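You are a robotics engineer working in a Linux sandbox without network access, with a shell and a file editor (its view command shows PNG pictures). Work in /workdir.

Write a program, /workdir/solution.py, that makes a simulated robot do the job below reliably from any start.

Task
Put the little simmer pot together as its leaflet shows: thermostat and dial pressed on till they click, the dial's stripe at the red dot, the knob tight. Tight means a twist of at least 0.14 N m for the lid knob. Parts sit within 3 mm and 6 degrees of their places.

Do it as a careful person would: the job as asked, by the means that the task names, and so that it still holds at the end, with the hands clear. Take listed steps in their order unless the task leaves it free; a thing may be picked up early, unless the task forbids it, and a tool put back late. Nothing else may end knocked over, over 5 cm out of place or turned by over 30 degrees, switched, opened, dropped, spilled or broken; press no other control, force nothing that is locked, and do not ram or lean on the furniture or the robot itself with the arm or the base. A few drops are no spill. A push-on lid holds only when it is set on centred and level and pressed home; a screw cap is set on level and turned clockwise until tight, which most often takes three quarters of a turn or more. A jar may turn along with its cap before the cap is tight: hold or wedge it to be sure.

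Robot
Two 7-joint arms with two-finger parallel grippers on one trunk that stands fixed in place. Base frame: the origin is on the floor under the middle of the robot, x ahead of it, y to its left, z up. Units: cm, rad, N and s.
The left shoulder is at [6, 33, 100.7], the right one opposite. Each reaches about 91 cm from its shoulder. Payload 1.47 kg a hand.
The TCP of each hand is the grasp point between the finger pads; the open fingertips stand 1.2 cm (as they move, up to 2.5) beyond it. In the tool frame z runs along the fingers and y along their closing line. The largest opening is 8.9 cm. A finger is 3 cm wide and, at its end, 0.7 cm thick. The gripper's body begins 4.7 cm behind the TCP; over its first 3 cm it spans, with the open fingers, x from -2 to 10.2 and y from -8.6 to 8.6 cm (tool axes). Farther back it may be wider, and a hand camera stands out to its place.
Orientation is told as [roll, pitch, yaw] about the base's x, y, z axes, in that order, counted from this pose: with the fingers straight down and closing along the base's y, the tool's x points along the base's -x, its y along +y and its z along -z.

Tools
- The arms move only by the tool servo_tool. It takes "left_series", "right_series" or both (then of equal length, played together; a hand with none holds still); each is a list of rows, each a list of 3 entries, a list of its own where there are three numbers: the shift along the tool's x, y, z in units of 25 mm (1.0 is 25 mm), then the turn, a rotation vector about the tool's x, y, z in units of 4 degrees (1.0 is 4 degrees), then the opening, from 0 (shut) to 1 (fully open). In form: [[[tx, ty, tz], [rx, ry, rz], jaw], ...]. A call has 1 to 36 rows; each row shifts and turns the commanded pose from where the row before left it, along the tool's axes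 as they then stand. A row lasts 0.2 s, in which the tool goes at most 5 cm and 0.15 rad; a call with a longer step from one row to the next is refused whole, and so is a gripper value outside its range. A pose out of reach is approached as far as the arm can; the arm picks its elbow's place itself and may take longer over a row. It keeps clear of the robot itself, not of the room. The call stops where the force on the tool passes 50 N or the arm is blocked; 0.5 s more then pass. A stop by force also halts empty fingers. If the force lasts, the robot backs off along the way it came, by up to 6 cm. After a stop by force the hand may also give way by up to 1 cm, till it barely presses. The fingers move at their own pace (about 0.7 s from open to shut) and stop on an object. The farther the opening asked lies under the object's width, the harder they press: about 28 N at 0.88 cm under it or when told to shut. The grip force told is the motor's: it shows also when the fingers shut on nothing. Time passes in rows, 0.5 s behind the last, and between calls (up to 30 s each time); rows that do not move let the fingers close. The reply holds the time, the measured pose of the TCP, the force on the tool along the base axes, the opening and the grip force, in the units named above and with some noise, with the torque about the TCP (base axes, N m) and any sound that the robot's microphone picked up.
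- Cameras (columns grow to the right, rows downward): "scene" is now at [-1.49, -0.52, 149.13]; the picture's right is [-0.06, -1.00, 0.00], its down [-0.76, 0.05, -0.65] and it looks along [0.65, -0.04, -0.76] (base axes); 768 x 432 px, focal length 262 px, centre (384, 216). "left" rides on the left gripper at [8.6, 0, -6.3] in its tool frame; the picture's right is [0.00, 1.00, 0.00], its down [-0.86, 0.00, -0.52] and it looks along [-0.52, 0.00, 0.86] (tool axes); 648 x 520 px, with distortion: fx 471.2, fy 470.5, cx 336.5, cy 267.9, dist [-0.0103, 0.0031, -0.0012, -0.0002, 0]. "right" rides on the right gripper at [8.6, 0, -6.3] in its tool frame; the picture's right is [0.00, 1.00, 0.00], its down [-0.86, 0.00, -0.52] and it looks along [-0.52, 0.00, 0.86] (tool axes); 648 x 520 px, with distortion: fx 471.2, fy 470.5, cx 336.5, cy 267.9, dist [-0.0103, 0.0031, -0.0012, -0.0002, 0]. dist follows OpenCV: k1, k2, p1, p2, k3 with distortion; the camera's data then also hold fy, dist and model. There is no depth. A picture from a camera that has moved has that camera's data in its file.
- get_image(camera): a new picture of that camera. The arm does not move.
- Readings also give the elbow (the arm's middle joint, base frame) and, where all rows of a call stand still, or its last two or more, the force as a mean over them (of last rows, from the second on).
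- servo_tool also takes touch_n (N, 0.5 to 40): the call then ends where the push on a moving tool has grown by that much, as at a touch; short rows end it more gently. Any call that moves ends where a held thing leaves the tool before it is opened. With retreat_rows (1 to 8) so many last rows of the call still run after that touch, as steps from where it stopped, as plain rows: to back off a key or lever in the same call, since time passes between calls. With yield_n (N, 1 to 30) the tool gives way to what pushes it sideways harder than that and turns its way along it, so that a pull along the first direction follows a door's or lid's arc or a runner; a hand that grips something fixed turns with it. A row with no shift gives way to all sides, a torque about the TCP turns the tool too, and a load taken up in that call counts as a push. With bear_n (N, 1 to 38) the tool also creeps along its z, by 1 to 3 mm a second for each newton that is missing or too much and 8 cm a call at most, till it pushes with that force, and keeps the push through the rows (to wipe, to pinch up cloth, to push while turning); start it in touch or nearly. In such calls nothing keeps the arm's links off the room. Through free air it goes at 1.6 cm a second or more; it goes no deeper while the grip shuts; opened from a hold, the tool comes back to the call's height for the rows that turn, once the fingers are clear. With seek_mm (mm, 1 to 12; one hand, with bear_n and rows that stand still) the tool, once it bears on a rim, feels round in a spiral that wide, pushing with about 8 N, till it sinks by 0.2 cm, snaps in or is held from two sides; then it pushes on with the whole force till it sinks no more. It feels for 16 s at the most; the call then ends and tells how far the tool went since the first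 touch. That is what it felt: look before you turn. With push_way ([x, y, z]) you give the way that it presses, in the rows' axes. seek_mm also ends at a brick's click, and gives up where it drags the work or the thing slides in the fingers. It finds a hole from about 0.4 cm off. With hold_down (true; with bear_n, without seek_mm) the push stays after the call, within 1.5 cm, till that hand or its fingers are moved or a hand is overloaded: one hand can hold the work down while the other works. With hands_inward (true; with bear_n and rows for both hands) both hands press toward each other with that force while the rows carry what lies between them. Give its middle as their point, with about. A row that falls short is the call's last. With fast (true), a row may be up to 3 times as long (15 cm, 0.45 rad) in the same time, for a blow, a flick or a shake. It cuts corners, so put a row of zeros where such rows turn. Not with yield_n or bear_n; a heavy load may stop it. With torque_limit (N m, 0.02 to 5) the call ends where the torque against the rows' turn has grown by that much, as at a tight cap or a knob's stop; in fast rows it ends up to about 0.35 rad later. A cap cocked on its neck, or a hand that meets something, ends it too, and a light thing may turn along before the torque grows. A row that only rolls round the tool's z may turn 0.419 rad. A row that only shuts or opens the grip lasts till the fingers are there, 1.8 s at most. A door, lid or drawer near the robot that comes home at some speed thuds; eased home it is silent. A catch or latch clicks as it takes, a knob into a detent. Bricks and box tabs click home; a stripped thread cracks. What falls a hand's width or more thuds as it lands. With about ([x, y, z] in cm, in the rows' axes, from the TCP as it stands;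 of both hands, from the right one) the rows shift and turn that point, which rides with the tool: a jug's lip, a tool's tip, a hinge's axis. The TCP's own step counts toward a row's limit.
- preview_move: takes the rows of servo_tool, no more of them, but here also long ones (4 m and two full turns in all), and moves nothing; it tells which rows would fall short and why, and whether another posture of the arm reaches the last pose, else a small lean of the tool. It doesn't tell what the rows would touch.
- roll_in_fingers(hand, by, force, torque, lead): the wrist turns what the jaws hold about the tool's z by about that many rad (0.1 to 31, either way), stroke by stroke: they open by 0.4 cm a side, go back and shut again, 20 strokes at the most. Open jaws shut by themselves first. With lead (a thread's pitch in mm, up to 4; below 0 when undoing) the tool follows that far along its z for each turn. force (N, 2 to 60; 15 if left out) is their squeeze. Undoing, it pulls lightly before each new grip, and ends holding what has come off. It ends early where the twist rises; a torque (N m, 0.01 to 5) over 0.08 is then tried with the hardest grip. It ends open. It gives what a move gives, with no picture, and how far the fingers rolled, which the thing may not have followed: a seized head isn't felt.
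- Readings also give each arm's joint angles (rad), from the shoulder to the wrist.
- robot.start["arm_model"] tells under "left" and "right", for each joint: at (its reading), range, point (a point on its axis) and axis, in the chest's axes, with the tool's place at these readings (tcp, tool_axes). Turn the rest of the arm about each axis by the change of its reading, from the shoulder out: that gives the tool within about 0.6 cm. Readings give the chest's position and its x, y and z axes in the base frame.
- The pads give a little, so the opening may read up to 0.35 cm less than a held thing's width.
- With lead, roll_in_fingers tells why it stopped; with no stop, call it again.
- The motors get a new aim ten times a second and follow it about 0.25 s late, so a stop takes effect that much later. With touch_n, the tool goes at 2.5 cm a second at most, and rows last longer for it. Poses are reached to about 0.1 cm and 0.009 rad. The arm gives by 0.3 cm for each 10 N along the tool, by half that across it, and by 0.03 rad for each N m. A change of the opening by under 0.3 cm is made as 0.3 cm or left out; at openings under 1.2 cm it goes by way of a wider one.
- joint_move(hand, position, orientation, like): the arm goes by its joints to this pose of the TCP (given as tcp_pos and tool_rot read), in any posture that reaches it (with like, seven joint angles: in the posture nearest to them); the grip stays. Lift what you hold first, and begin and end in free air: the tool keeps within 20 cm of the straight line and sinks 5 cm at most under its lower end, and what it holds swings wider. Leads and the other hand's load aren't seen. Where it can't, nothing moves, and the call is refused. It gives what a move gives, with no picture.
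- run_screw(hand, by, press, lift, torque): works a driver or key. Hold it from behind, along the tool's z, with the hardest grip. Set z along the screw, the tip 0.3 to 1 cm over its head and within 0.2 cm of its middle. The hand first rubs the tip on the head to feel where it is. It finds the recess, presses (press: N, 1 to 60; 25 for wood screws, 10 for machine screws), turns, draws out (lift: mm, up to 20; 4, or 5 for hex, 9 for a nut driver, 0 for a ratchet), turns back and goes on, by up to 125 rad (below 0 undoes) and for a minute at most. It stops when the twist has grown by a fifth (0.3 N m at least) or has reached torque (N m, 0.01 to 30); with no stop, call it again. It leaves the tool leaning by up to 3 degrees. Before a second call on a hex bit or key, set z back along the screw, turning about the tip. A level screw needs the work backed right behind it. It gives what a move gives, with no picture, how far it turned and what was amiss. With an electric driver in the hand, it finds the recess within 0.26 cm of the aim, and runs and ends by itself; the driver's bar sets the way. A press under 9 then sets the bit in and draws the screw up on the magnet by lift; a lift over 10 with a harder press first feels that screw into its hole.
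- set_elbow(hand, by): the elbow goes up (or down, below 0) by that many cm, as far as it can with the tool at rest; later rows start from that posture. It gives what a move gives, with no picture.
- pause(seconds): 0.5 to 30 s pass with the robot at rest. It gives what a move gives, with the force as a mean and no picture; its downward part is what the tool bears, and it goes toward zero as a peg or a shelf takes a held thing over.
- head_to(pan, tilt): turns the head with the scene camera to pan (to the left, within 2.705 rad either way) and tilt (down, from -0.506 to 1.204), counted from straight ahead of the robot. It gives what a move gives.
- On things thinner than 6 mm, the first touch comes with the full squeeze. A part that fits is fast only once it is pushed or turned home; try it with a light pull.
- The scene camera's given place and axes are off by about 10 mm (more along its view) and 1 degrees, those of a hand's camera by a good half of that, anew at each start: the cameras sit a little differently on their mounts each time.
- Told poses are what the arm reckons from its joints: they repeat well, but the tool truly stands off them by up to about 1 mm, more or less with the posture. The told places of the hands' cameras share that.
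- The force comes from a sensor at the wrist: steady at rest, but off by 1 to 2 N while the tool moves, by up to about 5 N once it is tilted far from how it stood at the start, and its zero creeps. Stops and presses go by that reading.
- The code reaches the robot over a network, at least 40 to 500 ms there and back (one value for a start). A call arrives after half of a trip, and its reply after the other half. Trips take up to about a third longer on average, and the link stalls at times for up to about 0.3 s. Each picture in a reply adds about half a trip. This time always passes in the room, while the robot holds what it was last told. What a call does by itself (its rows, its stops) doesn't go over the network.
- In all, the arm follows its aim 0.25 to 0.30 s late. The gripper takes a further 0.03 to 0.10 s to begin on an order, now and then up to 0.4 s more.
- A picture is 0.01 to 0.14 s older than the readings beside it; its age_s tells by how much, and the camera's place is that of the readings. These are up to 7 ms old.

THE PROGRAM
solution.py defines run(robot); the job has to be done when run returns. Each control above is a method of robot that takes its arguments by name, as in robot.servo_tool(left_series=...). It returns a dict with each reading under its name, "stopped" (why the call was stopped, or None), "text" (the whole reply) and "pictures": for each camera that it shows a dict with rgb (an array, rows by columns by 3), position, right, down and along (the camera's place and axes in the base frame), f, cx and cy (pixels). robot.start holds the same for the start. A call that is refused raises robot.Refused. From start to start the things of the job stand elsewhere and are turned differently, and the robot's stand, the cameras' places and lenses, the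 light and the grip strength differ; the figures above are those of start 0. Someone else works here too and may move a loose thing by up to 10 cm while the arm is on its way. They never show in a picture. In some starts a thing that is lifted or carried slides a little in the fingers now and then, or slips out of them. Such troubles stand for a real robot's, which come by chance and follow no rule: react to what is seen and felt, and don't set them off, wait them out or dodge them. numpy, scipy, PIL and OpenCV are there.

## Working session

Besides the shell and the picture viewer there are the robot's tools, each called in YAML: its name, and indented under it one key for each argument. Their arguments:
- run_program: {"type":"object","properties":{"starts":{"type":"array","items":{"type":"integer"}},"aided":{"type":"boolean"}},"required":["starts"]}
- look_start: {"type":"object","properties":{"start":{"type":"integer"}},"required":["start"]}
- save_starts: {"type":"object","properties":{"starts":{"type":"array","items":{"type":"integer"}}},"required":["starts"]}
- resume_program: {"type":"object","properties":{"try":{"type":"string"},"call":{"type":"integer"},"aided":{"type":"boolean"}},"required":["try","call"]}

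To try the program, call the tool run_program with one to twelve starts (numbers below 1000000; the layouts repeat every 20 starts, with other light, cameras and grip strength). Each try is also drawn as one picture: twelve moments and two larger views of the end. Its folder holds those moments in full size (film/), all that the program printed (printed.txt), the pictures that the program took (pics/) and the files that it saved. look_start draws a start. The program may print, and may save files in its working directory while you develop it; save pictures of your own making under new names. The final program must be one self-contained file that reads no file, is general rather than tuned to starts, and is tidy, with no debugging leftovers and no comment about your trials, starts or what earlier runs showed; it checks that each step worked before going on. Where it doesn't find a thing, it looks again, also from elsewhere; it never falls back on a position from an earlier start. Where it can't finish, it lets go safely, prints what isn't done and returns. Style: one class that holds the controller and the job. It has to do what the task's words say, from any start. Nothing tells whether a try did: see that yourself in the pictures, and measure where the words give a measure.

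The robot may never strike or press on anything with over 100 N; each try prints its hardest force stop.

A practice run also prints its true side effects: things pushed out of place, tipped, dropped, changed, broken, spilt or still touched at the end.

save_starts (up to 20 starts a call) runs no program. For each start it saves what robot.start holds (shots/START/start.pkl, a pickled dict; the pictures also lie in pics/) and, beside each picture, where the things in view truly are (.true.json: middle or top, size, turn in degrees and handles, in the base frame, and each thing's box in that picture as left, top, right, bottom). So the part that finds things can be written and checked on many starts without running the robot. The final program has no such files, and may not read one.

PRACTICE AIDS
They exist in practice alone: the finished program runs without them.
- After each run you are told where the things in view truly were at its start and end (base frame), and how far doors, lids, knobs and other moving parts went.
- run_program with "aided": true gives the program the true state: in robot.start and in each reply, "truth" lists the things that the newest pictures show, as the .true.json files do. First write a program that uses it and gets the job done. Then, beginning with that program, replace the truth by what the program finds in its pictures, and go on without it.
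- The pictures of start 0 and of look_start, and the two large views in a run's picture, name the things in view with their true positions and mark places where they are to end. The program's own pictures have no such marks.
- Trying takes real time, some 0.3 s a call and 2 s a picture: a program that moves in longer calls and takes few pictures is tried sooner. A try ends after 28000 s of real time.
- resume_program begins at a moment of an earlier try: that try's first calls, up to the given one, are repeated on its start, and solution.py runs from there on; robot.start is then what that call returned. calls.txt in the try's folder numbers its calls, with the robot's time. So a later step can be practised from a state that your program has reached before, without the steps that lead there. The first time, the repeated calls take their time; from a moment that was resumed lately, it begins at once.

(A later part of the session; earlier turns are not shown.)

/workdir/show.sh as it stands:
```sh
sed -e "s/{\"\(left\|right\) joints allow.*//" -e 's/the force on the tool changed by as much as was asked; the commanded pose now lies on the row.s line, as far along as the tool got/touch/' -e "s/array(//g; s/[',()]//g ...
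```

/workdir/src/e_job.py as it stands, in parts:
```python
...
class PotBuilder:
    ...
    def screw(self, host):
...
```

run_program:
  starts: [8,14,2]
  aided: true

```text
start 8: the program ran to its end; ended at 404 s after 297 calls; force stops 0; side effects: none; picture: runs/014_start8/film.png
truly, at the start (base frame, cm): simmer pot base middle [55.2, -3.4, 76.8], turned -87.0 degrees; gold heat shield middle [69.4, 35.7, 74.7], turned -100.0 degrees; ceramic spacer middle [52.0, 40.4, 74.9], turned -41.0 degrees; ceramic spacer middle [55.0, 28.2, 74.9], turned -126.0 degrees; ceramic spacer middle [45.3, 11.3, 74.9], turned 179.0 degrees; grey heating plate middle [41.1, 29.8, 75.0], turned -1.0 degrees; white pot shell middle [59.7, 15.0, 79.1], turned -3.0 degrees; black side handle middle [35.2, 5.0, 75.0], turned -85.0 degrees; black side handle middle [42.9, -47.6, 75.0], turned -134.0 degrees; little crock middle [52.9, -24.5, 78.0], turned -121.0 degrees; little glass lid middle [62.2, -47.4, 76.4], turned -146.0 degrees; blue thermostat middle [39.2, 9.9, 75.3], turned -71.0 degrees; lid knob middle [38.3, -33.7, 75.3], turned 101.0 degrees; orange dial middle [49.3, -37.8, 74.9], turned -94.0 degrees
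truly, at the end (base frame, cm): simmer pot base middle [55.1, -3.6, 76.8], turned -85.0 degrees; gold heat shield middle [69.4, 35.7, 74.7], turned -100.0 degrees; ceramic spacer middle [52.0, 40.4, 74.9], turned -41.0 degrees; ceramic spacer middle [55.0, 28.2, 74.9], turned -126.0 degrees; ceramic spacer middle [45.3, 11.3, 74.9], turned 179.0 degrees; grey heating plate middle [41.1, 29.8, 75.0], turned -1.0 degrees; white pot shell middle [59.7, 15.0, 79.1], turned -3.0 degrees; black side handle middle [35.2, 5.0, 75.0], turned -85.0 degrees; black side handle middle [42.9, -47.6, 75.0], turned -134.0 degrees; little crock middle [52.9, -24.5, 78.0], turned -121.0 degrees; little glass lid middle [62.2, -47.4, 76.4], turned -146.0 degrees; blue thermostat middle [39.2, 9.9, 75.3], turned -71.0 degrees; lid knob middle [38.3, -33.7, 75.3], turned 101.0 degrees; orange dial middle [49.4, -38.3, 74.9], turned -92.0 degrees
.65    0.07    3.11   -0.01   -0.19 -179.58] F [0.1 0.1 0.7] w 2.75
[252 t349] im 41 hold dial 0.4239456898364849 w 2.75 [-0.02 -0.02  0.    0.01 -0.42  0.19] err [-0.16  0.33 -0.12] -3.2
[252 t349] im 41 host base 0.4561377273733365 [ 0.03 -0.01  0.03 -0.01  0.01 -0.04] err [-0.02 -0.04  0.1 ] -0.3
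[256 t354] lowered dial touch rel base [  -9.7     0.01    3.08    0.43   -0.04 -179.97] F [0.2 0.1 0.3] w 2.75
[257 t356] lowered dial touch rel base [  -9.68    0.02    3.08   -0.2     0.12 -179.98] F [0.3 0.  0.7] w 2.75
[260 t357] im 42 hold dial 0.4241789232705098 w 2.75 [-0.02  0.    0.02  0.01  0.09  0.2 ] err [-0.1   0.35 -0.06] -3.0
[260 t357] im 42 host base 0.47163325727006056 [-0.   -0.05  0.02 -0.    0.01 -0.03] err [-0.01 -0.08  0.12] -0.3
[264 t362] lowered dial touch rel base [ -9.68   0.18   3.08  -0.42  -0.01 179.98] F [ 0.  -0.1  0.9] w 2.75
[265 t363] lowered dial touch rel base [ -9.61   0.17   3.08  -0.42  -0.01 179.98] F [0.1 0.3 0.7] w 2.75
[268 t365] im 43 hold dial 0.42868913135541614 w 2.75 [-0.01 -0.02  0.06  0.02 -0.22  0.1 ] err [-0.09  0.31 -0.02] -2.2
[268 t365] im 43 host base 0.4730837460857068 [ 0.03  0.04  0.02 -0.01  0.01  0.05] err [ 0.01 -0.05  0.14] -0.2
[272 t370] lowered dial touch rel base [  -9.65   -0.18    3.1     0.23   -0.44 -179.98] F [0.  0.1 0.6] w 2.75
[273 t371] lowered dial touch rel base [  -9.63   -0.15    3.1     0.23   -0.44 -179.98] F [0.1 0.1 0.8] w 2.75
[276 t373] im 44 hold dial 0.4231617934963887 w 2.75 [-0.02 -0.    0.03  0.02  0.    0.18] err [-0.07  0.34 -0.02] -2.0
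[276 t373] im 44 host base 0.4783753481540289 [ 0.01  0.    0.02 -0.01  0.01 -0.01] err [ 0.01 -0.04  0.15] -0.3
[280 t377] lowered dial touch rel base [ -9.81   0.03   3.13  -0.37   0.25 179.81] F [0.  0.  0.2] w 2.75
[281 t379] lowered dial touch rel base [ -9.83  -0.     3.13   0.45  -0.1  179.91] F [-0.1  0.   0.5] w 2.75
[284 t380] im 45 hold dial 0.42611160422229183 w 2.75 [-0.02  0.   -0.01  0.02  0.08  0.18] err [-0.06  0.29 -0.01] -1.9
[284 t380] im 45 host base 0.5437942123317847 [-0.05 -0.08  0.12  0.05  0.02 -0.29] err [-0.03 -0.13  0.28] -0.5
[288 t385] lowered dial touch rel base [ -9.53   0.02   2.98   0.54   0.1  179.86] F [-0.1 -0.2  0.6] w 2.75
[289 t386] lowered dial touch rel base [  -9.5     0.03    2.98    0.08    0.36 -179.73] F [-0.1  0.   0.9] w 2.75
the dial does not go down to its place
[293 t398] lowered dial touch rel base [-11.29 -33.72  -0.33  -0.19  -0.51 171.68] F [ 0.1 -0.2  0. ] w 2.75
not done dial

start 14: the program ran to its end; ended at 832 s after 510 calls; force stops 0; side effects: none; picture: runs/014_start14/film.png
truly, at the start (base frame, cm): simmer pot base middle [51.5, -8.9, 76.8], turned -86.0 degrees; gold heat shield middle [59.7, 31.2, 74.7], turned 145.0 degrees; ceramic spacer middle [32.8, -13.7, 74.9], turned 97.0 degrees; ceramic spacer middle [35.2, 10.2, 74.9], turned 9.0 degrees; ceramic spacer middle [31.1, 6.6, 74.9], turned 15.0 degrees; grey heating plate middle [38.9, 29.7, 75.0], turned -10.0 degrees; white pot shell middle [53.4, 12.2, 79.1], turned 0.0 degrees; black side handle middle [33.3, -22.8, 75.0], turned 111.0 degrees; black side handle middle [38.3, -48.9, 75.0], turned 78.0 degrees; little crock middle [56.0, -27.9, 78.0], turned -88.0 degrees; little glass lid middle [55.6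, -48.6, 76.4], turned 152.0 degrees; blue thermostat middle [38.4, 16.1, 75.0], turned 87.0 degrees; lid knob middle [39.1, -41.0, 75.3], turned -141.0 degrees; orange dial middle [43.5, -32.0, 74.9], turned -166.0 degrees; simmer pot leaflet middle [77.8, -7.3, 87.3], turned -86.0 degrees
truly, at the end (base frame, cm): simmer pot base middle [51.5, -8.8, 76.8], turned -86.0 degrees; gold heat shield middle [54.4, -8.6, 77.7], turned 35.0 degrees; grey heating plate middle [54.3, -8.6, 80.0], turned -87.0 degrees; white pot shell middle [54.3, -8.5, 81.3], turned -85.0 degrees; black side handle middle [53.6, 0.5, 84.9], turned 95.0 degrees; black side handle middle [55.0, -17.5, 84.9], turned -85.0 degrees; little crock middle [54.9, -8.4, 83.7], turned -153.0 degrees; little glass lid middle [54.9, -8.5, 89.4], turned 40.0 degrees; blue thermostat middle [54.3, -8.6, 78.3], turned -121.0 degrees; lid knob middle [54.9, -8.5, 92.2], turned 89.0 degrees; orange dial middle [44.7, -9.3, 77.1], turned -84.0 degrees
e
[486 t814] screw stopped in row 29 (right hand): the torque grew by the amount asked; the commanded pose is now the measured one turned 21.09 [54.55 -9.04 91.89  0.19  0.17 83.71] F [ 0.3 -0.3  3.6] T [0.17, -0.03, -0.07] w 3.12 [] [('rock', [79.7, 87.7], -140.0), (' lid', [87.0, 91.8], 55.0), ('knob', [90.8, 93.5], 112.0)]
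[488 t815] screw pause turned 21.09 [54.55 -9.06 91.89  0.22  0.03 83.88] F [0.6 0.  3.2] T [0.2, -0.01, -0.05] w 3.12 [] [('rock', [79.7, 87.7], -140.0), (' lid', [87.0, 91.8], 55.0), ('knob', [90.8, 93.5], 112.0)]
[490 t816] screw None turned 21.09 [54.55 -9.04 91.89  0.22  0.03 81.59] F [-1.3 -0.9  7.8] T [0.17, 0.06, 0.14] w 3.12 [] [('rock', [79.7, 87.7], -141.0), (' lid', [87.0, 91.8], 53.0), ('knob', [90.8, 93.5], 109.0)]
[492 t817] screw None turned 21.09 [54.56 -9.01 91.89  0.21 -0.07 78.67] F [-1.8 -1.1  9.5] T [0.14, 0.12, 0.15] w 3.12 [] [('rock', [79.7, 87.7], -143.0), (' lid', [87.0, 91.8], 51.0), ('knob', [90.8, 93.5], 107.0)]
[494 t818] screw None turned 21.09 [54.58 -8.99 91.89  0.25 -0.12 75.8 ] F [-2.1 -0.8  9.6] T [0.14, 0.06, 0.15] w 3.12 [] [('rock', [79.7, 87.7], -145.0), (' lid', [87.0, 91.8], 49.0), ('knob', [90.8, 93.5], 104.0)]
[496 t819] screw None turned 21.09 [54.61 -8.99 91.9   0.28 -0.17 73.22] F [-1.3 -0.5  9.4] T [0.11, 0.15, 0.14] w 3.12 [] [('rock', [79.7, 87.7], -146.0), (' lid', [87.0, 91.8], 48.0), ('knob', [90.8, 93.5], 101.0)]
[498 t820] screw None turned 21.09 [54.56 -9.05 91.89  0.24 -0.13 70.07] F [-0.3 -1.3  9.2] T [0.31, 0.13, 0.13] w 3.12 [] [('rock', [79.7, 87.7], -149.0), (' lid', [87.0, 91.8], 45.0), ('knob', [90.8, 93.5], 98.0)]
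[500 t821] screw None turned 21.09 [54.54 -9.04 91.88  0.27 -0.19 67.21] F [-0.9 -1.5 10.7] T [0.16, 0.14, 0.14] w 3.12 [] [('rock', [79.7, 87.7], -150.0), (' lid', [87.0, 91.8], 43.0), ('knob', [90.8, 93.5], 95.0)]
[502 t822] screw None turned 21.09 [54.53 -9.03 91.87  0.13 -0.2  64.29] F [-1.4 -1.7  9.3] T [0.35, 0.06, 0.14] w 3.12 [] [('rock', [79.7, 87.7], -152.0), (' lid', [87.0, 91.8], 42.0), ('knob', [90.8, 93.5], 92.0)]
[504 t823] screw None turned 21.09 [54.55 -8.99 91.86  0.29 -0.25 61.54] F [-2.3 -1.  11.1] T [0.14, 0.1, 0.14] w 3.12 [] [('rock', [79.7, 87.7], -153.0), (' lid', [87.0, 91.8], 40.0), ('knob', [90.8, 93.5], 89.0)]
[509 t828] im 77 host lid 0.7935702371028065 [ 0.47 -0.    0.04  0.   -0.    0.  ] err [0.01 0.07 0.01] 0.0
[509 t828] im 77 inspect knob OK 0.6491537293295825 [ 0.01 -0.03 -0.36] [0.11 0.01 0.14] err [-0.02  0.06  0.04] 0.0

start 2: the program ran to its end; ended at 1144 s after 682 calls; force stops 0; side effects: none; picture: runs/014_start2/film.png
truly, at the start (base frame, cm): simmer pot base middle [52.6, 1.6, 76.8], turned -88.0 degrees; gold heat shield middle [68.4, 39.6, 74.7], turned 60.0 degrees; ceramic spacer middle [34.7, 0.5, 74.9], turned -168.0 degrees; ceramic spacer middle [40.2, 14.3, 74.9], turned -104.0 degrees; ceramic spacer middle [44.2, 13.0, 74.9], turned 97.0 degrees; grey heating plate middle [46.7, 36.6, 75.0], turned -157.0 degrees; white pot shell middle [58.5, 19.5, 79.1], turned 0.0 degrees; black side handle middle [51.2, -33.3, 75.0], turned 79.0 degrees; black side handle middle [40.1, -35.9, 75.0], turned 23.0 degrees; little crock middle [53.3, -19.4, 78.0], turned -83.0 degrees; little glass lid middle [62.9, -39.1, 76.4], turned -90.0 degrees; blue thermostat middle [38.0, 8.4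, 75.0], turned -179.0 degrees; lid knob middle [38.2, -20.8, 75.3], turned -99.0 degrees; orange dial middle [38.7, -28.7, 74.9], turned 47.0 degrees; simmer pot leaflet middle [83.7, -7.5, 87.3], turned -95.0 degrees
truly, at the end (base frame, cm): simmer pot base middle [52.1, 2.0, 76.8], turned -90.0 degrees; gold heat shield middle [55.0, 2.0, 77.7], turned 30.0 degrees; grey heating plate middle [54.9, 2.0, 80.0], turned 148.0 degrees; white pot shell middle [54.9, 2.0, 81.3], turned -91.0 degrees; black side handle middle [54.8, -7.1, 84.9], turned -91.0 degrees; black side handle middle [55.1, 11.0, 84.9], turned 89.0 degrees; little crock middle [54.9, 2.2, 83.7], turned 90.0 degrees; little glass lid middle [54.9, 2.2, 89.4], turned -99.0 degrees; blue thermostat middle [54.9, 2.0, 78.3], turned 122.0 degrees; lid knob middle [54.9, 2.2, 92.1], turned 61.0 degrees; orange dial middle [45.2, 2.1, 77.1], turned -90.0 degrees
), ('knob', [90.8, 93.5], 86.0)]
[645 t1108] screw None turned 28.36 [ 54.93   2.01  91.92   0.37  -0.11 148.28] F [ 0.4 -0.5  6.6] T [0.09, 0.12, 0.14] w 3.13 [] [('rock', [79.7, 87.7], 98.0), (' lid', [87.0, 91.8], -88.0), ('knob', [90.8, 93.5], 83.0)]
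[647 t1109] screw None turned 28.36 [ 54.94   2.06  91.92   0.36  -0.11 145.3 ] F [-0.2 -0.9  9.1] T [-0.01, 0.2, 0.16] w 3.13 [] [('rock', [79.7, 87.7], 97.0), (' lid', [87.0, 91.8], -90.0), ('knob', [90.8, 93.5], 81.0)]
[649 t1110] screw None turned 28.36 [ 54.92   2.09  91.9    0.36  -0.12 142.61] F [-0.4 -1.3  9.8] T [0.01, 0.14, 0.16] w 3.13 [] [('rock', [79.7, 87.7], 95.0), (' lid', [87.0, 91.8], -92.0), ('knob', [90.8, 93.5], 78.0)]
[651 t1111] screw None turned 28.36 [ 54.93   2.12  91.89   0.35  -0.13 139.8 ] F [0.4 0.1 9.7] T [-0.05, 0.19, 0.17] w 3.13 [] [('rock', [79.7, 87.7], 94.0), (' lid', [87.0, 91.8], -93.0), ('knob', [90.8, 93.5], 75.0)]
[653 t1112] screw None turned 28.36 [ 54.96   2.09  91.89   0.34  -0.14 136.82] F [-0.2 -1.6  9.9] T [0.0, 0.2, 0.13] w 3.13 [] [('rock', [79.7, 87.7], 92.0), (' lid', [87.0, 91.8], -95.0), ('knob', [90.8, 93.5], 72.0)]
[655 t1113] screw None turned 28.36 [ 54.93   2.07  91.89   0.28  -0.28 134.01] F [ 1.5 -0.9  9.3] T [0.02, 0.23, 0.14] w 3.13 [] [('rock', [79.7, 87.7], 91.0), (' lid', [87.0, 91.8], -96.0), ('knob', [90.8, 93.5], 69.0)]
[657 t1114] screw None turned 28.36 [ 54.95   2.08  91.89   0.46  -0.21 131.09] F [ 0.  -1.1 10.5] T [0.02, 0.24, 0.14] w 3.13 [] [('rock', [79.7, 87.7], 91.0), (' lid', [87.0, 91.8], -97.0), ('knob', [90.8, 93.5], 66.0)]
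[659 t1115] screw None turned 28.36 [ 54.95   2.08  91.89   0.26  -0.28 128.11] F [ 1.5 -0.4  9.6] T [0.01, 0.17, 0.14] w 3.13 [] [('rock', [79.7, 87.7], 90.0), (' lid', [87.0, 91.8], -98.0), ('knob', [90.8, 93.5], 63.0)]
[664 t1121] im 94 host lid 0.8403876483692343 [ 0.03  0.12 -0.02 -0.    0.   -0.  ] err [-0.01  0.09  0.02] 0.0
[664 t1121] im 94 inspect knob BAD 0.5286238004871799 [-0.09  0.06 -0.12] [-3.18 -1.5   1.09] err [0.05 0.09 0.3 ] 0.0
[672 t1130] im 95 hold knob 0.39963695539507266 w 3.15 [-0.09  0.07  0.    0.56  0.29  0.61] err [ 0.04 -0.04  0.3 ] 0.0
[674 t1134] lowered knob touch rel base [ -0.07   0.02  17.13  -0.14  -0.52 174.02] F [ 2.2 -1.2  0.6] w 3.15
[679 t1138] im 96 host lid 0.9278586981914893 [-0.03  0.04 -0.01  0.    0.   -0.  ] err [-0.06  0.    0.01] 0.0
[679 t1138] im 96 inspect knob OK 0.7264262769658189 [-0.06  0.11 -0.26] [ 0.58 -0.37  0.16] err [-0.02 -0.12  0.16] 0.0
```

```bash
cd /workdir
sh show.sh runs/014_start14 200 | grep -v "screw None\|screw pause" | cut -c1-170 | sed 's/\[ */[/g; s/  */ /g' | head -120
```

```text
[28 t53] area [26.22 88.97 -58.88 40.62] leaflet [68.97 -7.63 74.03 0. 0. 4.58] missing [] [right [-0.64 0.07 0.88 0.17 -0.18 -0.05] [0.08 0.01 0.01] left [
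[28 t53] base54-90.75 lid56-480.90 thermostat3814L0.86 spacer35100.84 spacer33-140.84 crock56-280.83 spacer3160.82 handle33-230.79 shell54120.76 knob39-410.75 handle38-49
[28 t53] plan dial right cost 4.1 at [43.43 -31.91] s0.66 yaw 1.02>2.45 tilt 0.15>0.15 err [-0.07 0.09 0.03] -0.7 0.9s
[31 t87] plan dial right cost 3.5 at [43.5 -31.98] s0.64 yaw 1.05>2.45 tilt 0.15>0.15 err [0. 0.02 0.03] 1.1 0.7s
[39 t100] im 15 hold dial 0.54 w 2.81 [-0.01 -0.06 -0.02 -0.88 0.46 -2.55] err [0.05 -0.04 0.01] -1.6
[44 t107] im 16 hold dial 0.65 w 2.81 [0.05 0.07 -0.15 0.16 0.11 0.74] err [-0.04 0.11 -0.03] -1.0
[44 t107] im 16 host base 0.64 [-0.16 0.13 -0.02 0.02 -0.03 -0.63] err [-0.1 0.18 0.01] 0.6
[48 t113] lowered dial touch rel base [-9.74 0.02 2.22 -0.11 -0.25 -179.99] F [-1.1 -0.1 0.3] w 2.81
[53 t118] im 17 host base 0.70 [0.03 0.01 -0.02 0.01 -0.02 -0.02] err [-0.07 0.19 -0.02] 0.6
[53 t118] im 17 inspect dial OK 0.70 [-0.06 0.05 0.07] [0.24 -0.05 1.52] err [0.01 -0.03 0.04] 0.1
[59 t129] servo_tool [44.73 -9.33 80.4 -0.14 0.05 141.29] F [-5.7 -4.8 17.4] w 0.0 HEARD snap
[61 t132] plan shield left cost 3.7 at [59.6 31.3] s0.72 yaw 3.08>1.13 tilt 0.00>0.00 err [-0.1 0.1 0.03] 1.4 0.8s
[65 t138] plan shield left cost 3.1 at [59.8 31.21] s0.78 yaw 3.08>1.13 tilt 0.00>0.00 err [0.1 0.01 0.03] 1.3 0.8s
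[73 t152] im 19 hold shield 0.82 w 0.48 [0.21 0.15 -0. -0.09 0.53 0.04] err [-0.11 0.07 0.04] 1.4
[75 t154] servo_tool STOP stopped in row 4 left hand: the held thing left the tool; the commanded pose is now the measured one [59.36 25.18 84.16 -0.01 -0.18 176.59]
stopped in row 4 left hand: the held thing left the tool; the commanded pose is now the measured one
[78 t158] plan shield left cost 3.3 at [59.66 30.57] s0.77 yaw 3.09>1.13 tilt 0.00>0.00 err [0.06 -0.03 0.03] 0.8 0.8s
[80 t161] plan shield left cost 3.2 at [59.68 30.66] s0.78 yaw 3.09>1.13 tilt 0.00>0.00 err [0.08 0.06 0.03] 0.8 0.8s
[88 t174] im 22 hold shield 0.80 w 0.48 [0.2 0.15 -0. -0.08 0.52 -0.15] err [-0.09 0.12 0.04] 0.7
[93 t182] im 23 hold shield 0.80 w 0.48 [0.02 -0.02 0.05 -0.1 -0.1 -0. ] err [0.16 0.05 0.22] 1.2
[93 t182] im 23 host base 0.70 [0.24 -0.04 0.05 0. 0.03 0.77] err [0.17 0.07 0.03] 1.3
[97 t186] lowered shield touch rel base [0. -0.01 5.41 0.1 -0.43 -119.69] F [-0.1 0.6 -0.1] w 0.48
[98 t190] lowered shield touch rel base [0.01 -0.05 3.04 0.16 0.01 -120.09] F [0.1 0.6 0.5] w 0.48
[103 t195] im 24 host base 0.79 [-0.1 -0.11 -0.02 -0.01 -0.04 0.09] err [0.08 0.06 0.01] 1.4
[103 t195] im 24 inspect shield OK 0.79 [0.04 0.08 0.02] [0.24 -0.21 -0.01] err [0.13 -0.01 0.02] 1.4
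[103 t195] plan thermostat None 0.8s
[103 t195] plan thermostat left cost 4.1 at [38.99 14.52] s0.65 yaw 1.52>0.52 tilt 0.70>0.57 err [0.65 -0.28 0.02] 0.0 3.5s
[105 t205] plan thermostat left cost 4.2 at [38.38 14.75] s0.70 yaw 1.53>0.52 tilt 0.70>0.57 err [0.05 -0.05 0.02] 0.0 3.8s
[113 t221] im 26 hold thermostat 0.72 w 2.0 [0.03 -0.07 0.03 -0.06 -0.65 -0.09] err [-1.24 -1.25 0. ] 0.0
[117 t233] lowered thermostat touch rel base [-13.66 13.39 0.31 -3.99 16.89 24.17] F [0.2 -1.6 0.7] w 2.0
[120 t237] plan thermostat left cost 2.5 at [39.48 3.36] s0.70 yaw 0.52>1.14 tilt 0.00>0.00 err [-0.22 -12.7 -0.97] 0.0 0.5s
[122 t240] plan thermostat left cost 2.5 at [39.3 3.28] s0.68 yaw 0.48>1.14 tilt 0.00>0.00 err [0.1 -0.02 0.03] 0.0 0.5s
[130 t251] im 28 hold thermostat 0.67 w 2.0 [-0.06 -0.09 0. 0.62 -0.09 6.82] err [0.09 -0.01 0.03] 0.0
[135 t258] im 29 hold thermostat 0.74 w 2.0 [0. 0.06 -0.06 -0.23 0.42 -0.04] err [0.11 -0.01 -0.03] 0.0
[135 t258] im 29 host base 0.66 [0.01 0.01 0.01 -0.03 -0.03 0.03] err [0.09 0.07 0.02] 1.4
[139 t263] lowered thermostat touch rel base [-0.02 0.03 4.02 -0.17 0.29 60.12] F [-0.2 0. 0.5] w 2.0
[140 t265] lowered thermostat touch rel base [-0.03 0.02 3.99 0.13 -0.11 60.06] F [-0.4 0.1 0.1] w 2.0
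[143 t267] im 30 hold thermostat 0.72 w 2.0 [-0. -0.07 0.1 -0.09 0.11 0.18] err [0.04 0.01 -0.01] 0.0
[143 t267] im 30 host base 0.67 [0.03 0.03 0.02 -0.03 -0.03 0.11] err [0.12 -0. 0.04] 1.5
[147 t272] lowered thermostat touch rel base [0. -0.06 4.05 0.19 0.23 60.13] F [-0.3 0. -0.3] w 2.0
[148 t273] lowered thermostat touch rel base [0.04 -0.06 4.1 -0.28 -0.04 60.13] F [-0.5 0. 0.5] w 2.0
[151 t275] im 31 hold thermostat 0.73 w 2.0 [-0.02 0.01 -0.09 -0.12 -0.04 -0.05] err [0.07 -0.08 -0.01] 0.0
[151 t275] im 31 host base 0.67 [0.01 -0.01 0. -0.03 -0.03 0.01] err [0.14 -0.02 0.04] 1.6
[155 t280] lowered thermostat touch rel base [0.12 0.14 4.14 0.09 -0.05 60.13] F [0. 0.5 0.6] w 2.0
[156 t281] lowered thermostat touch rel base [0.11 0.12 4.14 -0.02 -0.1 60.13] F [0.3 -0.1 0.8] w 2.0
[159 t283] im 32 hold thermostat 0.75 w 2.0 [0.05 -0.03 0.12 -0.04 -0.74 0.05] err [0.11 -0.04 0.02] 0.0
[159 t283] im 32 host base 0.68 [0.01 0.02 0.01 -0.02 -0.02 0.04] err [0.14 -0. 0.05] 1.6
[163 t287] lowered thermostat touch rel base [-0.03 -0.1 4.08 -0.08 0.01 59.63] F [0.1 0.3 0.8] w 2.0
[164 t289] lowered thermostat touch rel base [-0.03 -0.03 4.02 -0.06 -0.04 59.63] F [0.1 0.9 0. ] w 2.0
[167 t291] im 33 hold thermostat 0.73 w 2.0 [-0.01 0.01 -0.07 -0.13 0.83 -0.03] err [0.14 -0.09 0.03] 0.0
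[167 t291] im 33 host base 0.67 [-0. -0.01 0. -0.01 -0.02 -0.03] err [0.14 -0.01 0.05] 1.6
[171 t297] lowered thermostat touch rel base [-0.11 0.01 3.1 -0.02 -0.12 59.67] F [-0.1 0.3 0.9] w 2.0
[176 t302] im 34 host base 0.76 [-0.02 0.03 -0.01 0. -0. 0.02] err [0.12 0.02 0.04] 1.6
[176 t302] im 34 inspect thermostat OK 0.79 [-0.1 0.02 0.02] [-0.34 1.8 -0.15] err [0.13 -0.1 0.06] 0.0
[184 t314] servo_tool [54.52 -8.76 82.06 0.1 0.06 58.38] F [-8.3 8.1 21.3] w 0.0 HEARD snap
[186 t317] plan spacer right cost 3.3 at [33.12 -14.12] s0.84 yaw -3.14>-3.04 tilt 0.00>0.00 err [0.32 -0.42 0.03] 0.0 0.6s
[190 t324] plan spacer right cost 2.7 at [32.86 -13.71] s0.73 yaw -3.12>-3.04 tilt 0.00>0.00 err [0.06 -0.01 0.03] 0.0 0.4s
[198 t336] im 36 hold spacer 0.59 w 1.59 [0.04 0.03 -0.01 -0.37 0.03 -5.71] err [0.02 0.07 0.02] 0.0
[203 t342] im 37 hold spacer 0.53 w 1.59 [0.02 0.02 0.05 -0.04 0.02 0.02] err [0.07 0.11 0.05] 0.0
[203 t342] im 37 host base 0.69 [-0.21 0.07 -0.03 0. 0.02 -0.81] err [-0.1 0.06 0.02] 0.8
[207 t350] lowered spacer touch rel base [3.63 0.02 3.2 0.26 0.03 0.82] F [0. -0.3 0. ] w 1.59
[212 t354] im 38 host base 0.73 [0.01 0.01 -0. 0.01 -0.01 -0.06] err [-0.09 0.07 0.01] 0.7
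[212 t354] im 38 inspect spacer OK 0.87 [-0. 0.04 0. ] [-0.02 1.11 -0.12] err [-0.04 0.11 -0. ] 0.0
[212 t354] plan spacer right cost 4.4 at [31.18 6.35] s0.77 yaw -2.91>2.18 tilt 0.30>0.30 err [0.08 -0.25 0.03] 0.0 2.3s
[214 t359] plan spacer right cost 4.4 at [31.11 6.57] s0.83 yaw -3.07>2.18 tilt 0.30>0.30 err [0.01 -0.03 0.03] 0.0 1.2s
[222 t372] im 40 hold spacer 0.56 w 1.56 [-0.01 0.02 -0.01 1.85 -0.07 -5.42] err [0.01 -0.06 0.02] 0.0
[227 t379] im 41 hold spacer 0.59 w 1.56 [0.03 0. -0.05 0.04 -1.32 0.02] err [-0.07 0.04 -0.05] 0.0
[227 t379] im 41 host base 0.74 [-0.01 -0.02 -0.02 0.01 0. 0.08] err [-0.1 0.05 -0.01] 0.8
[231 t386] lowered spacer touch rel base [-1.77 3.07 3.21 -0.43 -0.04 -60.02] F [1.2 0.3 0.8] w 1.56
[236 t391] im 42 host base 0.74 [0.06 0.03 0.02 0.01 0.01 0.08] err [-0.04 0.08 0. ] 0.9
[236 t391] im 42 inspect spacer OK 0.80 [0.1 0.01 0.04] [0.34 -0.66 0.12] err [0.06 -0.04 0. ] 0.0
[236 t391] plan spacer right cost 3.1 at [35.17 10.21] s0.75 yaw 2.35>-2.01 tilt 0.00>0.00 err [-0.03 0.01 0.03] 0.0 0.4s
[238 t393] plan spacer right cost 3.1 at [35.26 10.18] s0.73 yaw 2.35>-2.01 tilt 0.00>0.00 err [0.06 -0.02 0.03] 0.0 0.4s
[246 t405] im 44 hold spacer 0.59 w 1.56 [0.01 -0.04 -0.01 0.28 -0.1 5.75] err [-0.03 -0.09 0.02] 0.0
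[251 t414] im 45 hold spacer 0.54 w 1.56 [0.03 0.02 0.09 -0.05 0.11 0.03] err [-0.09 0.11 0.08] 0.0
[251 t414] im 45 host base 0.72 [-0.12 0.01 0.04 0.04 0.04 -0.03] err [-0.16 0.08 0.05] 0.9
[255 t420] lowered spacer touch rel base [-1.81 -3.05 3.23 0.13 -0.13 105.3 ] F [-0.3 -0.7 0.1] w 1.56
[260 t425] im 46 host base 0.78 [-0. 0.01 -0.01 0.02 0.01 -0.03] err [-0.16 0.09 0.04] 0.8
[260 t425] im 46 inspect spacer OK 0.87 [-0.01 0.04 0.03] [0.84 0.44 -0.18] err [-0.05 0. 0.03] 0.0
[260 t425] plan plate left cost 2.3 at [39.1 29.21] s0.68 yaw 2.98>1.66 tilt 0.00>0.00 err [0.2 -0.49 0.03] 0.7 0.4s
[263 t429] plan plate left cost 1.7 at [39.07 29.65] s0.69 yaw 2.98>1.66 tilt 0.00>0.00 err [0.17 -0.05 0.03] 0.9 0.5s
[271 t441] im 48 hold plate 0.66 w 0.44 [0.17 0.09 -0.02 0.13 0.39 -1.77] err [-0.04 0.05 -0.01] 1.1
[276 t450] im 49 hold plate 0.25 w 0.44 [-0.01 0.01 -0.18 2. -0.57 -0.8 ] err [0.02 0.02 1.01] -2.1
[276 t450] im 49 host base 0.80 [0.26 0.08 -0.02 -0. -0.02 0.83] err [0.09 0.19 0.01] 1.7
[280 t456] lowered plate touch rel base [-0. -0.02 5.8 -0.26 -0.01 0.1 ] F [-0.7 0.6 -0.4] w 0.44
[281 t458] lowered plate touch rel base [-0.01 -0.02 5.69 -0.36 -0.41 0.1 ] F [-0.1 1. 0.5] w 0.4
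[284 t460] im 50 hold plate 0.59 w 0.44 [0.02 -0.08 -0.3 1.17 1.95 1.36] err [0.07 0.08 0.26] -0.9
[284 t460] im 50 host base 0.82 [0.02 -0.04 0.01 -0. 0. -0. ] err [0.11 0.15 0.03] 1.7
[288 t465] lowered plate touch rel base [-0.05 0.03 5.55 0.03 -0.22 0.21] F [0. 0. -1.3] w 0.44
[289 t466] lowered plate touch rel base [-0.07 0.08 5.42 -0.09 -0.17 0.15] F [-0.7 0.9 -1. ] w 0.44
[292 t468] im 51 hold plate 0.62 w 0.44 [-0.02 0.02 -0.03 0.44 0.29 0.44] err [0.12 0.13 0.09] -0.7
[292 t468] im 51 host base 0.84 [-0.02 0.02 0.01 -0.01 -0. 0.02] err [0.09 0.17 0.03] 1.7
[296 t474] lowered plate touch rel base [-0.04 0.01 4.93 -0.22 -0.03 -0.24] F [-0.1 -0.7 -1.1] w 0.44
[301 t479] im 52 host base 0.77 [-0.01 -0.12 -0.01 0. -0.02 0.01] err [0.1 -0. 0.02] 0.7
[301 t479] im 52 inspect plate OK 0.77 [-0.02 -0. -0.04] [-0.08 -0.13 1.59] err [0.16 0.05 -0.05] 1.3
[301 t479] plan shell left cost 1.6 at [53.7 12.24] s0.76 yaw 2.11>0.62 tilt 0.00>0.00 err [0.3 0.04 0.03] 0.9 0.4s
[303 t482] plan shell left cost 1.5 at [53.49 12.17] s0.64 yaw 2.11>0.62 tilt 0.00>0.00 err [0.09 -0.03 0.03] 0.9 0.3s
[311 t492] im 54 hold shell 0.60 w 0.44 [0.31 0.04 -0.03 -0.01 0.36 -0.99] err [-0.01 0.07 -0. ] -0.1
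[316 t499] im 55 hold shell 0.75 w 0.44 [-0.01 -0.07 -0.09 0.04 -0.39 -0.09] err [0.24 0.02 -0.01] 0.7
[316 t499] im 55 host base 0.83 [0.14 -0.03 0. -0. 0. -0.15] err [0.24 -0.02 0.03] 0.5
[320 t507] lowered shell touch rel base [-0.03 0. 2.17 0.02 0.08 -90.13] F [-1. 0.6 -1.4] w 0.44
[325 t512] im 56 host base 0.89 [-0.17 0.05 0. -0. 0. 0.21] err [0.07 0.01 0.03] 0.7
[325 t512] im 56 inspect shell OK 0.65 [0.08 0.01 -0.1 ] [0.01 -0.25 0.09] err [0.07 -0.04 -0.1 ] 0.8
[325 t512] plan handle right cost 2.5 at [38.49 -48.87] s0.73 yaw -1.77>1.67 tilt 0.00>0.00 err [0.19 0.03 0.03] 0.8 0.5s
[328 t518] plan handle right cost 1.9 at [38.36 -48.8 ] s0.80 yaw -1.76>1.67 tilt 0.00>0.00 err [0.06 0.1 0.03] 1.1 0.2s
[336 t531] im 58 hold handle 0.77 w 4.2 [0.02 0.11 -0.01 -0.12 1.55 0.1 ] err [-0.03 0.1 0. ] 0.2
[341 t541] im 59 hold handle 0.76 w 4.2 [-0.06 -0.05 -0.03 -0.21 -0.43 -0.17] err [0.06 -0.03 0.07] -0.4
[341 t541] im 59 host shell 0.59 [-0.02 -0.12 0.02 0. -0.04 -0.36] err [-0.05 -0.03 -0.08] 0.5
[345 t545] lowered handle touch rel base [-0.06 -9.06 11.46 0.06 0.08 -90.62] F [-0.4 -0.8 0.5] w 4.2
[346 t547] lowered handle touch rel base [-0.06 -9.07 11.45 0.06 0.08 -90.62] F [-0.8 -0.8 0.5] w 4.2
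[349 t549] im 60 hold handle 0.78 w 4.2 [0.02 0.01 0.08 -0.01 0.38 0.21] err [0.04 -0.01 0.06] -0.2
[349 t549] im 60 host shell 0.57 [-0.01 -0.02 0.01 0.01 -0.03 -0.1 ] err [-0.07 -0.02 -0.07] 0.4
[353 t555] lowered handle touch rel base [-0.16 -9.07 9.91 -0.22 -0.22 -90.35] F [-0.6 -0.8 0.4] w 4.2
[358 t560] im 61 host shell 0.62 [-0. 0.03 -0.02 0. -0.01 0.15] err [-0.05 -0.02 -0.08] 0.5
[358 t560] im 61 inspect handle OK 0.78 [-0.05 -0.02 0.02] [3.14 0.47 -2.08] err [0.05 0.07 0.05] -1.6
[358 t560] plan handle right cost 2.0 at [33.38 -22.7 ] s0.72 yaw 1.95>1.67 tilt 0.00>0.00 err [0.08 0.1 0.03] 0.6 0.3s
[360 t562] plan handle right cost 1.9 at [33.33 -22.81] s0.86 yaw 1.94>1.67 tilt 0.00>0.00 err [0.03 -0.01 0.03] 0.1 0.3s
[368 t575] im 63 hold handle 0.56 w 4.2 [0.06 -0.11 -0.03 -0.78 0.8 -0.09] err [0.04 0.08 0.01] 0.0
[373 t582] im 64 hold handle 0.60 w 4.2 [0.01 -0.03 -0.06 0.18 0.08 0.08] err [0.03 0.11 0.04] -0.4
[373 t582] im 64 host shell 0.53 [-0.1 0.15 0.01 -0. 0.01 -0.07] err [0.09 0.09 -0.07] 0.5
```

```bash
cd /workdir && cat > show.sh <<'E'
sed -e "s/{\"\(left\|right\) joints allow.*//" -e 's/the force on the tool changed by as much as was asked; the commanded pose now lies on the row.s line, as far along as the tool got/touch/' -e 's/; the commanded pose is now the measured one//' -e "s/array(//g; s/[',()]//g" -e 's/\(0\.[0-9][0-9]\)[0-9]\{6,\}/\1/g' -e 's/\[ */[/g; s/  */ /g; s/\([ []-\?\)0\./\1./g; s/^\[\([0-9]*\) t[0-9]*\]/\1/' $1/printed.txt | grep -v "STOP stopped in row [0-9]* [a-z]* hand: touch" | cut -c1-${2:-170}
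E
sh show.sh runs/014_start14 | sed -n '121,175p' | grep -v "plan "; echo; sh show.sh runs/014_start2 | grep -v "screw\|plan \| host \| hold " | cut -c1-110
```

```text
377 lowered handle touch rel base [.09 9.12 9.88 .09 .12 89.84] F [-.2 -.6 .4] w 4.2
382 im 65 host shell .66 [-.02 -.04 .01 -. . -. ] err [.05 .01 -.07] .5
382 im 65 inspect handle OK .78 [. -.02 .04] [-.74 2.75 -.76] err [.02 -.04 .07] -.3
392 im 67 hold crock .57 w 2.04 [-. .08 -.01 -.25 .04 .33] err [.07 .1 .05] .0
397 im 68 hold crock .64 w 2.0 [-.01 -.05 -.08 4.01 1.09 -1.27] err [-.35 -.02 .53] .0
397 im 68 host shell .71 [-.02 -.1 -.01 .01 -.01 -.25] err [-.06 .02 -.08] .2
401 lowered crock touch rel base [-.07 .07 5.66 -.17 -.05 13.37] F [. -1.1 -2.3] w 2.0
406 im 69 host shell .96 [.07 .03 -. . . . ] err [-.02 -.05 -.08] .2
406 im 69 inspect crock OK .77 [. .03 .01] [-.05 -.05 -. ] err [-.03 .08 -.07] .0
416 im 71 hold lid .87 w 2.16 [.11 -.05 -.04 -.14 .14 .63] err [-.03 .14 -.01] .0
421 im 72 hold lid .81 w 2.16 [. .04 -.28 .12 -.32 .18] err [-.08 .05 .03] .0
421 im 72 host crock .54 [-.01 .04 .02 .01 -.01 . ] err [-.05 .12 -.05] .0
425 lowered lid touch rel base [-.01 .07 12.95 .09 .27 -1.79] F [-.3 -.6 .1] w 2.16
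430 im 73 host crock .85 [.03 -.04 .01 . -. . ] err [-.01 .09 -.04] .0
430 im 73 inspect lid OK .92 [.06 .03 -.14] [.22 -.1 . ] err [-.05 .04 -.02] .0
440 im 75 hold knob .59 w 3.16 [.1 .02 -.02 .18 .2 -.26] err [. -.03 .01] .0
445 im 76 hold knob .66 w 3.16 [.03 -.01 -.02 -.1 -.27 .01] err [-.04 .01 -.07] .0
445 im 76 host lid .90 [-.02 .01 -.01 . . -. ] err [-.06 .04 -.03] .0
449 lowered knob touch rel base [-.02 .08 17.08 .02 .37 -1.71] F [-.1 -.8 .3] w 3.16
451 screw None turned 1.37 [54.36 -8.64 94.62 .25 -.12 75.69] F [. -1. 5.] T [.06 .09 .03] w 3.16 [] [rock [79.7 87.7] -79.0 lid [87.0 91.8] 144.0 knob [91.1 93.8] 144.0]
456 screw None turned 4.21 [54.42 -8.6 94.28 .35 -.04 75.69] F [-1.9 -.4 5.7] T [.02 .09 .03] w 3.16 [] [rock [79.7 87.7] -80.0 lid [87.0 91.8] 143.0 knob [91.1 93.8] -19
461 screw None turned 7.05 [54.49 -8.56 93.83 .2 -.55 75.92] F [1.3 1. 5.8] T [.07 .07 .02] w 3.08 [] [rock [79.6 87.8] -84.0 lid [87.0 91.9] 138.0 knob [91.0 93.8] 179.0
466 screw None turned 9.88 [54.37 -8.61 93.3 .12 -.45 75.8 ] F [.7 -.5 5.3] T [.03 .13 .01] w 3.16 [] [rock [79.7 87.7] -84.0 lid [87.0 91.8] 138.0 knob [91.0 93.7] 17.0]
471 screw None turned 12.71 [54.45 -8.65 92.81 .1 -.63 76.03] F [.4 -.1 5.2] T [.09 .16 .02] w 3.08 [] [rock [79.7 87.7] -85.0 lid [87.0 91.8] 137.0 knob [90.9 93.6] -145
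476 screw None turned 15.55 [54.34 -8.64 92.33 .26 -.34 75.52] F [-.5 -.4 4.5] T [.08 .11 .03] w 3.12 [] [rock [79.7 87.7] -85.0 lid [87.0 91.8] 137.0 knob [90.9 93.6] 52
481 screw None turned 18.39 [54.41 -8.47 91.93 .27 -.34 75.92] F [.6 .4 5.3] T [.07 .19 .03] w 3.12 [] [rock [79.7 87.7] -86.0 lid [87.0 91.8] 135.0 knob [90.8 93.5] -110
485 servo_tool STOP stopped in row 29 right hand: the torque grew by the amount asked; the commanded pose is now the measured on [54.55 -9.04 91.89 .19 .17 83.71] F [.3 -
486 screw stopped in row 29 right hand: the torque grew by the amount asked turned 21.09 [54.55 -9.04 91.89 .19 .17 83.71] F [.3 -.3 3.6] T [.17 -.03 -.07] w 3.12 [] [roc
488 screw pause turned 21.09 [54.55 -9.06 91.89 .22 .03 83.88] F [.6 . 3.2] T [.2 -.01 -.05] w 3.12 [] [rock [79.7 87.7] -140.0 lid [87.0 91.8] 55.0 knob [90.8 93.5] 112.
490 screw None turned 21.09 [54.55 -9.04 91.89 .22 .03 81.59] F [-1.3 -.9 7.8] T [.17 .06 .14] w 3.12 [] [rock [79.7 87.7] -141.0 lid [87.0 91.8] 53.0 knob [90.8 93.5] 10
492 screw None turned 21.09 [54.56 -9.01 91.89 .21 -.07 78.67] F [-1.8 -1.1 9.5] T [.14 .12 .15] w 3.12 [] [rock [79.7 87.7] -143.0 lid [87.0 91.8] 51.0 knob [90.8 93.5] 
494 screw None turned 21.09 [54.58 -8.99 91.89 .25 -.12 75.8 ] F [-2.1 -.8 9.6] T [.14 .06 .15] w 3.12 [] [rock [79.7 87.7] -145.0 lid [87.0 91.8] 49.0 knob [90.8 93.5] 1
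496 screw None turned 21.09 [54.61 -8.99 91.9 .28 -.17 73.22] F [-1.3 -.5 9.4] T [.11 .15 .14] w 3.12 [] [rock [79.7 87.7] -146.0 lid [87.0 91.8] 48.0 knob [90.8 93.5] 10
498 screw None turned 21.09 [54.56 -9.05 91.89 .24 -.13 70.07] F [-.3 -1.3 9.2] T [.31 .13 .13] w 3.12 [] [rock [79.7 87.7] -149.0 lid [87.0 91.8] 45.0 knob [90.8 93.5] 9
500 screw None turned 21.09 [54.54 -9.04 91.88 .27 -.19 67.21] F [-.9 -1.5 10.7] T [.16 .14 .14] w 3.12 [] [rock [79.7 87.7] -150.0 lid [87.0 91.8] 43.0 knob [90.8 93.5] 
502 screw None turned 21.09 [54.53 -9.03 91.87 .13 -.2 64.29] F [-1.4 -1.7 9.3] T [.35 .06 .14] w 3.12 [] [rock [79.7 87.7] -152.0 lid [87.0 91.8] 42.0 knob [90.8 93.5] 9
504 screw None turned 21.09 [54.55 -8.99 91.86 .29 -.25 61.54] F [-2.3 -1. 11.1] T [.14 .1 .14] w 3.12 [] [rock [79.7 87.7] -153.0 lid [87.0 91.8] 40.0 knob [90.8 93.5] 8
509 im 77 host lid .79 [.47 -. .04 . -. . ] err [.01 .07 .01] .0
509 im 77 inspect knob OK .64 [.01 -.03 -.36] [.11 .01 .14] err [-.02 .06 .04] .0

28 area [30.72 94.47 -48.95 50.55] leaflet [74.47 -7.2 73.91 . . -4.58] missing [] [right [.37 -.15 -.34 .27 .
28 base5520.76 lid63-390.93 handle40-360.91 handle51-330.87 spacer3510.84 spacer44130.82 shell58190.80 crock53
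48 lowered dial touch rel base [-9.69 . 2.25 -.23 .12 179.98] F [.1 .1 .5] w 2.76
53 im 17 inspect dial OK .78 [-.05 .04 .05] [.38 -.03 -.75] err [-.02 -.02 .1 ] -.6
60 servo_tool [45.79 1.42 80.4 -.05 -.42 166.5 ] F [-8.1 -7.9 21.8] w .0 HEARD snap
83 lowered shield touch rel base [-.01 -.04 2.97 -.11 .07 -.01] F [.2 .2 .9] w .44
88 im 21 inspect shield OK .79 [.06 -.07 -.01] [-.12 -.07 .09] err [-.01 .04 -.05] -.3
101 REFUSED joint_move was refused: it found no way there; nothing moved [54.00035214734505 .38 90.29] [1.0263
109 lowered thermostat touch rel base [.02 .02 4.73 .13 -.07 45.23] F [-.3 .5 1.2] w 2.0
110 lowered thermostat touch rel base [.02 .02 4.73 .13 -.07 45.23] F [.2 .6 .9] w 2.0
117 lowered thermostat touch rel base [. -.02 4.76 .01 -.06 45.13] F [1.8 -.5 1. ] w 2.0
118 lowered thermostat touch rel base [.01 -.02 4.77 -.17 -.36 45.09] F [1.4 -1.4 1.2] w 2.0
125 lowered thermostat touch rel base [-.1 -.11 4.89 .45 .02 45.49] F [.6 .9 1.3] w 2.0
126 lowered thermostat touch rel base [-.11 -.11 4.88 .17 -.12 45.51] F [. 1. 1.4] w 2.0
133 lowered thermostat touch rel base [.11 .11 4.74 .26 .08 45.22] F [2.4 .2 .9] w 2.0
134 lowered thermostat touch rel base [.13 .1 4.73 -.03 .07 45.29] F [.6 .5 .8] w 2.0
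141 lowered thermostat touch rel base [.1 -.09 4.28 .4 .04 44.77] F [. .3 -.5] w 2.0
142 lowered thermostat touch rel base [.06 -.11 4.23 .4 -.09 44.66] F [.1 .4 .6] w 2.0
149 lowered thermostat touch rel base [-.11 .09 4.85 .13 .19 45.22] F [-.7 1.2 .9] w 2.0
150 lowered thermostat touch rel base [-.12 .1 4.86 -.08 -.11 45.24] F [-.4 .8 .5] w 2.0
the thermostat does not go down to its place
153 REFUSED joint_move was refused: it found no way there; nothing moved [37.16028724661143 8.399820298121822 
157 lowered thermostat touch rel base [-15.85 6.71 .96 127.33 .28 -126.8 ] F [-.2 .1 .4] w 2.0
175 REFUSED joint_move was refused: it found no way there; nothing moved [53.865749079563074 .59 90.24] [1.025
183 lowered thermostat touch rel base [.01 .01 4.81 .05 .03 45.3 ] F [1.6 .4 1.4] w 1.96
184 lowered thermostat touch rel base [-. .01 4.81 .11 .05 45.36] F [.4 .5 1.5] w 1.96
191 lowered thermostat touch rel base [.01 .02 4.77 -.08 -.06 45.37] F [1.4 -.4 .7] w 1.96
192 lowered thermostat touch rel base [-.05 .09 4.8 .38 -.1 45.69] F [.4 -.2 1.6] w 1.96
199 lowered thermostat touch rel base [-.06 -.1 4.8 .19 -.07 45.47] F [-.5 1. 1.7] w 1.96
200 lowered thermostat touch rel base [-.09 -.09 4.78 -.07 .27 45.59] F [-.3 1.1 1.7] w 1.96
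207 lowered thermostat touch rel base [.17 .09 4.77 -.03 -.12 44.44] F [1.8 -.4 1. ] w 1.96
208 lowered thermostat touch rel base [.16 .09 4.76 .08 -.07 44.66] F [.2 .4 1.2] w 1.96
215 lowered thermostat touch rel base [.08 -.16 4.6 .02 -. 44.28] F [. .5 -.2] w 1.96
216 lowered thermostat touch rel base [.05 -.12 4.17 .54 -.28 44.37] F [-.5 .6 .9] w 1.96
223 lowered thermostat touch rel base [-.09 .1 4.81 -.17 -.29 45.8 ] F [1.6 .1 1.7] w 1.96
224 lowered thermostat touch rel base [-.11 .09 4.81 -.14 -.14 45.51] F [2.4 -.9 1.8] w 1.96
the thermostat does not go down to its place
227 REFUSED joint_move was refused: it found no way there; nothing moved [37.16519959647712 8.122533730922097 
230 lowered thermostat touch rel base [-15.78 6.09 .84 126.46 2.03 -126.18] F [. .6 .9] w 1.96
251 REFUSED joint_move was refused: it found no way there; nothing moved [53.78015366158807 3.4500463380645208
256 lowered thermostat touch rel base [-.01 .03 3.86 -.03 .04 -44.82] F [.4 .2 -.7] w 1.96
257 lowered thermostat touch rel base [-.02 .03 3.84 . -.23 -44.94] F [.4 -.3 -.2] w 1.96
264 lowered thermostat touch rel base [-.06 .06 3.91 -.17 .35 -44.89] F [. .1 -.4] w 1.96
265 lowered thermostat touch rel base [-.07 .06 3.87 -.19 .29 -45. ] F [.4 -.2 -.3] w 1.96
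272 lowered thermostat touch rel base [-.03 -.02 3.97 .04 -.15 -44.65] F [-.3 .2 -.2] w 1.96
273 lowered thermostat touch rel base [.02 -.03 4.01 .06 -.23 -44.73] F [-.5 .8 .2] w 1.96
280 lowered thermostat touch rel base [-.06 .06 3.38 .01 .23 -45.08] F [.9 -.4 . ] w 1.96
285 im 46 inspect thermostat OK .68 [.02 . -. ] [.1 .37 .04] err [-. .04 .08] .0
292 servo_tool [55.07 2.2 82.07 .42 -.37 -44.98] F [-5.3 -3.1 16.4] w .0 HEARD snap
314 lowered spacer touch rel base [3.58 -.01 3.04 .05 .01 -135.48] F [.5 -.1 .5] w 1.52
319 im 50 inspect spacer OK .81 [-.05 .08 -.01] [.06 -.21 -.03] err [-. -.01 .03] .0
338 lowered spacer touch rel base [-1.73 3.16 3.08 .42 -.1 -44.44] F [.2 -.2 .5] w 1.47
343 im 54 inspect spacer OK .86 [.05 .05 -.01] [.13 .07 -.24] err [-.03 -.03 .04] .0
365 lowered spacer free rel base [-1.79 -3.14 3.01 .03 -. .19] F [-.7 . 4.1] w 1.47
370 im 58 inspect spacer OK .79 [-. -.09 -.02] [.33 .05 -.11] err [. .14 -.08] .0
389 lowered plate touch rel base [-.03 .03 4.89 -.22 .32 -.11] F [.1 .6 -1.1] w .44
394 im 62 inspect plate OK .80 [.07 -.06 -.06] [-.15 .06 -.29] err [-.01 .08 -.14] -1.0
413 lowered shell touch rel base [-.04 -.01 2.07 .14 -.11 89.89] F [.7 .3 -1. ] w .44
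418 im 66 inspect shell OK .68 [-. .02 -.09] [.06 -. -.37] err [.04 .11 -.17] -.1
438 lowered handle touch rel base [-.03 8.94 9.85 .23 -.1 90.04] F [.2 -.5 .9] w 4.21
443 im 70 inspect handle BAD .78 [.04 . .11] [.43 4.71 .03] err [-.02 -.02 .09] .3
453 lowered handle touch rel base [-.04 9. 9.91 -.17 .05 89.84] F [.4 -.2 .5] w 4.21
458 im 72 inspect handle BAD .79 [.09 .01 .15] [.21 4.29 .14] err [.04 .06 .15] .3
468 lowered handle touch rel base [.03 8.95 10.02 -.41 -.06 90.05] F [.5 -.1 .9] w 4.21
473 im 74 inspect handle BAD .77 [.07 -.06 .14] [-2.53 4.05 1.32] err [.1 .05 .16] 1.7
483 lowered handle touch rel base [-.02 9.01 10.06 .06 .31 90.36] F [1. .8 .8] w 4.23
488 im 76 inspect handle OK .76 [.07 -.05 .14] [-.19 2.23 -1.29] err [-.03 .12 .08] -.0
507 lowered handle touch rel base [.02 -9.17 9.92 -.19 .08 -89.89] F [.6 . .8] w 4.21
512 im 80 inspect handle BAD .75 [-.01 .01 .02] [.43 6.39 -.18] err [-.05 .09 .09] .3
522 lowered handle touch rel base [.04 -9.15 10.06 .13 .05 -89.81] F [.2 -.4 1.7] w 4.21
527 im 82 inspect handle OK .73 [.05 -.02 .02] [-.07 .56 -.12] err [.02 .01 .08] .4
546 lowered crock touch rel base [-.01 -.04 5.74 -.04 -.02 -14.12] F [.8 -.3 -2.4] w 2.05
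551 im 86 inspect crock OK .77 [.07 -. .06] [.03 .15 .01] err [-.02 .04 .03] .0
570 lowered lid touch rel base [-.03 . 13.1 .11 .05 30.71] F [1.3 -.4 .4] w 2.21
575 im 90 inspect lid OK .96 [-.01 .02 -.16] [-.06 .03 . ] err [.02 .03 .02] .0
594 lowered knob touch rel base [. -.03 17.18 .07 .08 .93] F [.9 -.4 .6] w 3.13
640 servo_tool STOP stopped in row 29 right hand: the torque grew by the amount asked; the commanded pose is n
664 im 94 inspect knob BAD .52 [-.09 .06 -.12] [-3.18 -1.5 1.09] err [.05 .09 .3 ] .0
674 lowered knob touch rel base [-.07 .02 17.13 -.14 -.52 174.02] F [2.2 -1.2 .6] w 3.15
679 im 96 inspect knob OK .72 [-.06 .11 -.26] [.58 -.37 .16] err [-.02 -.12 .16] .0
```

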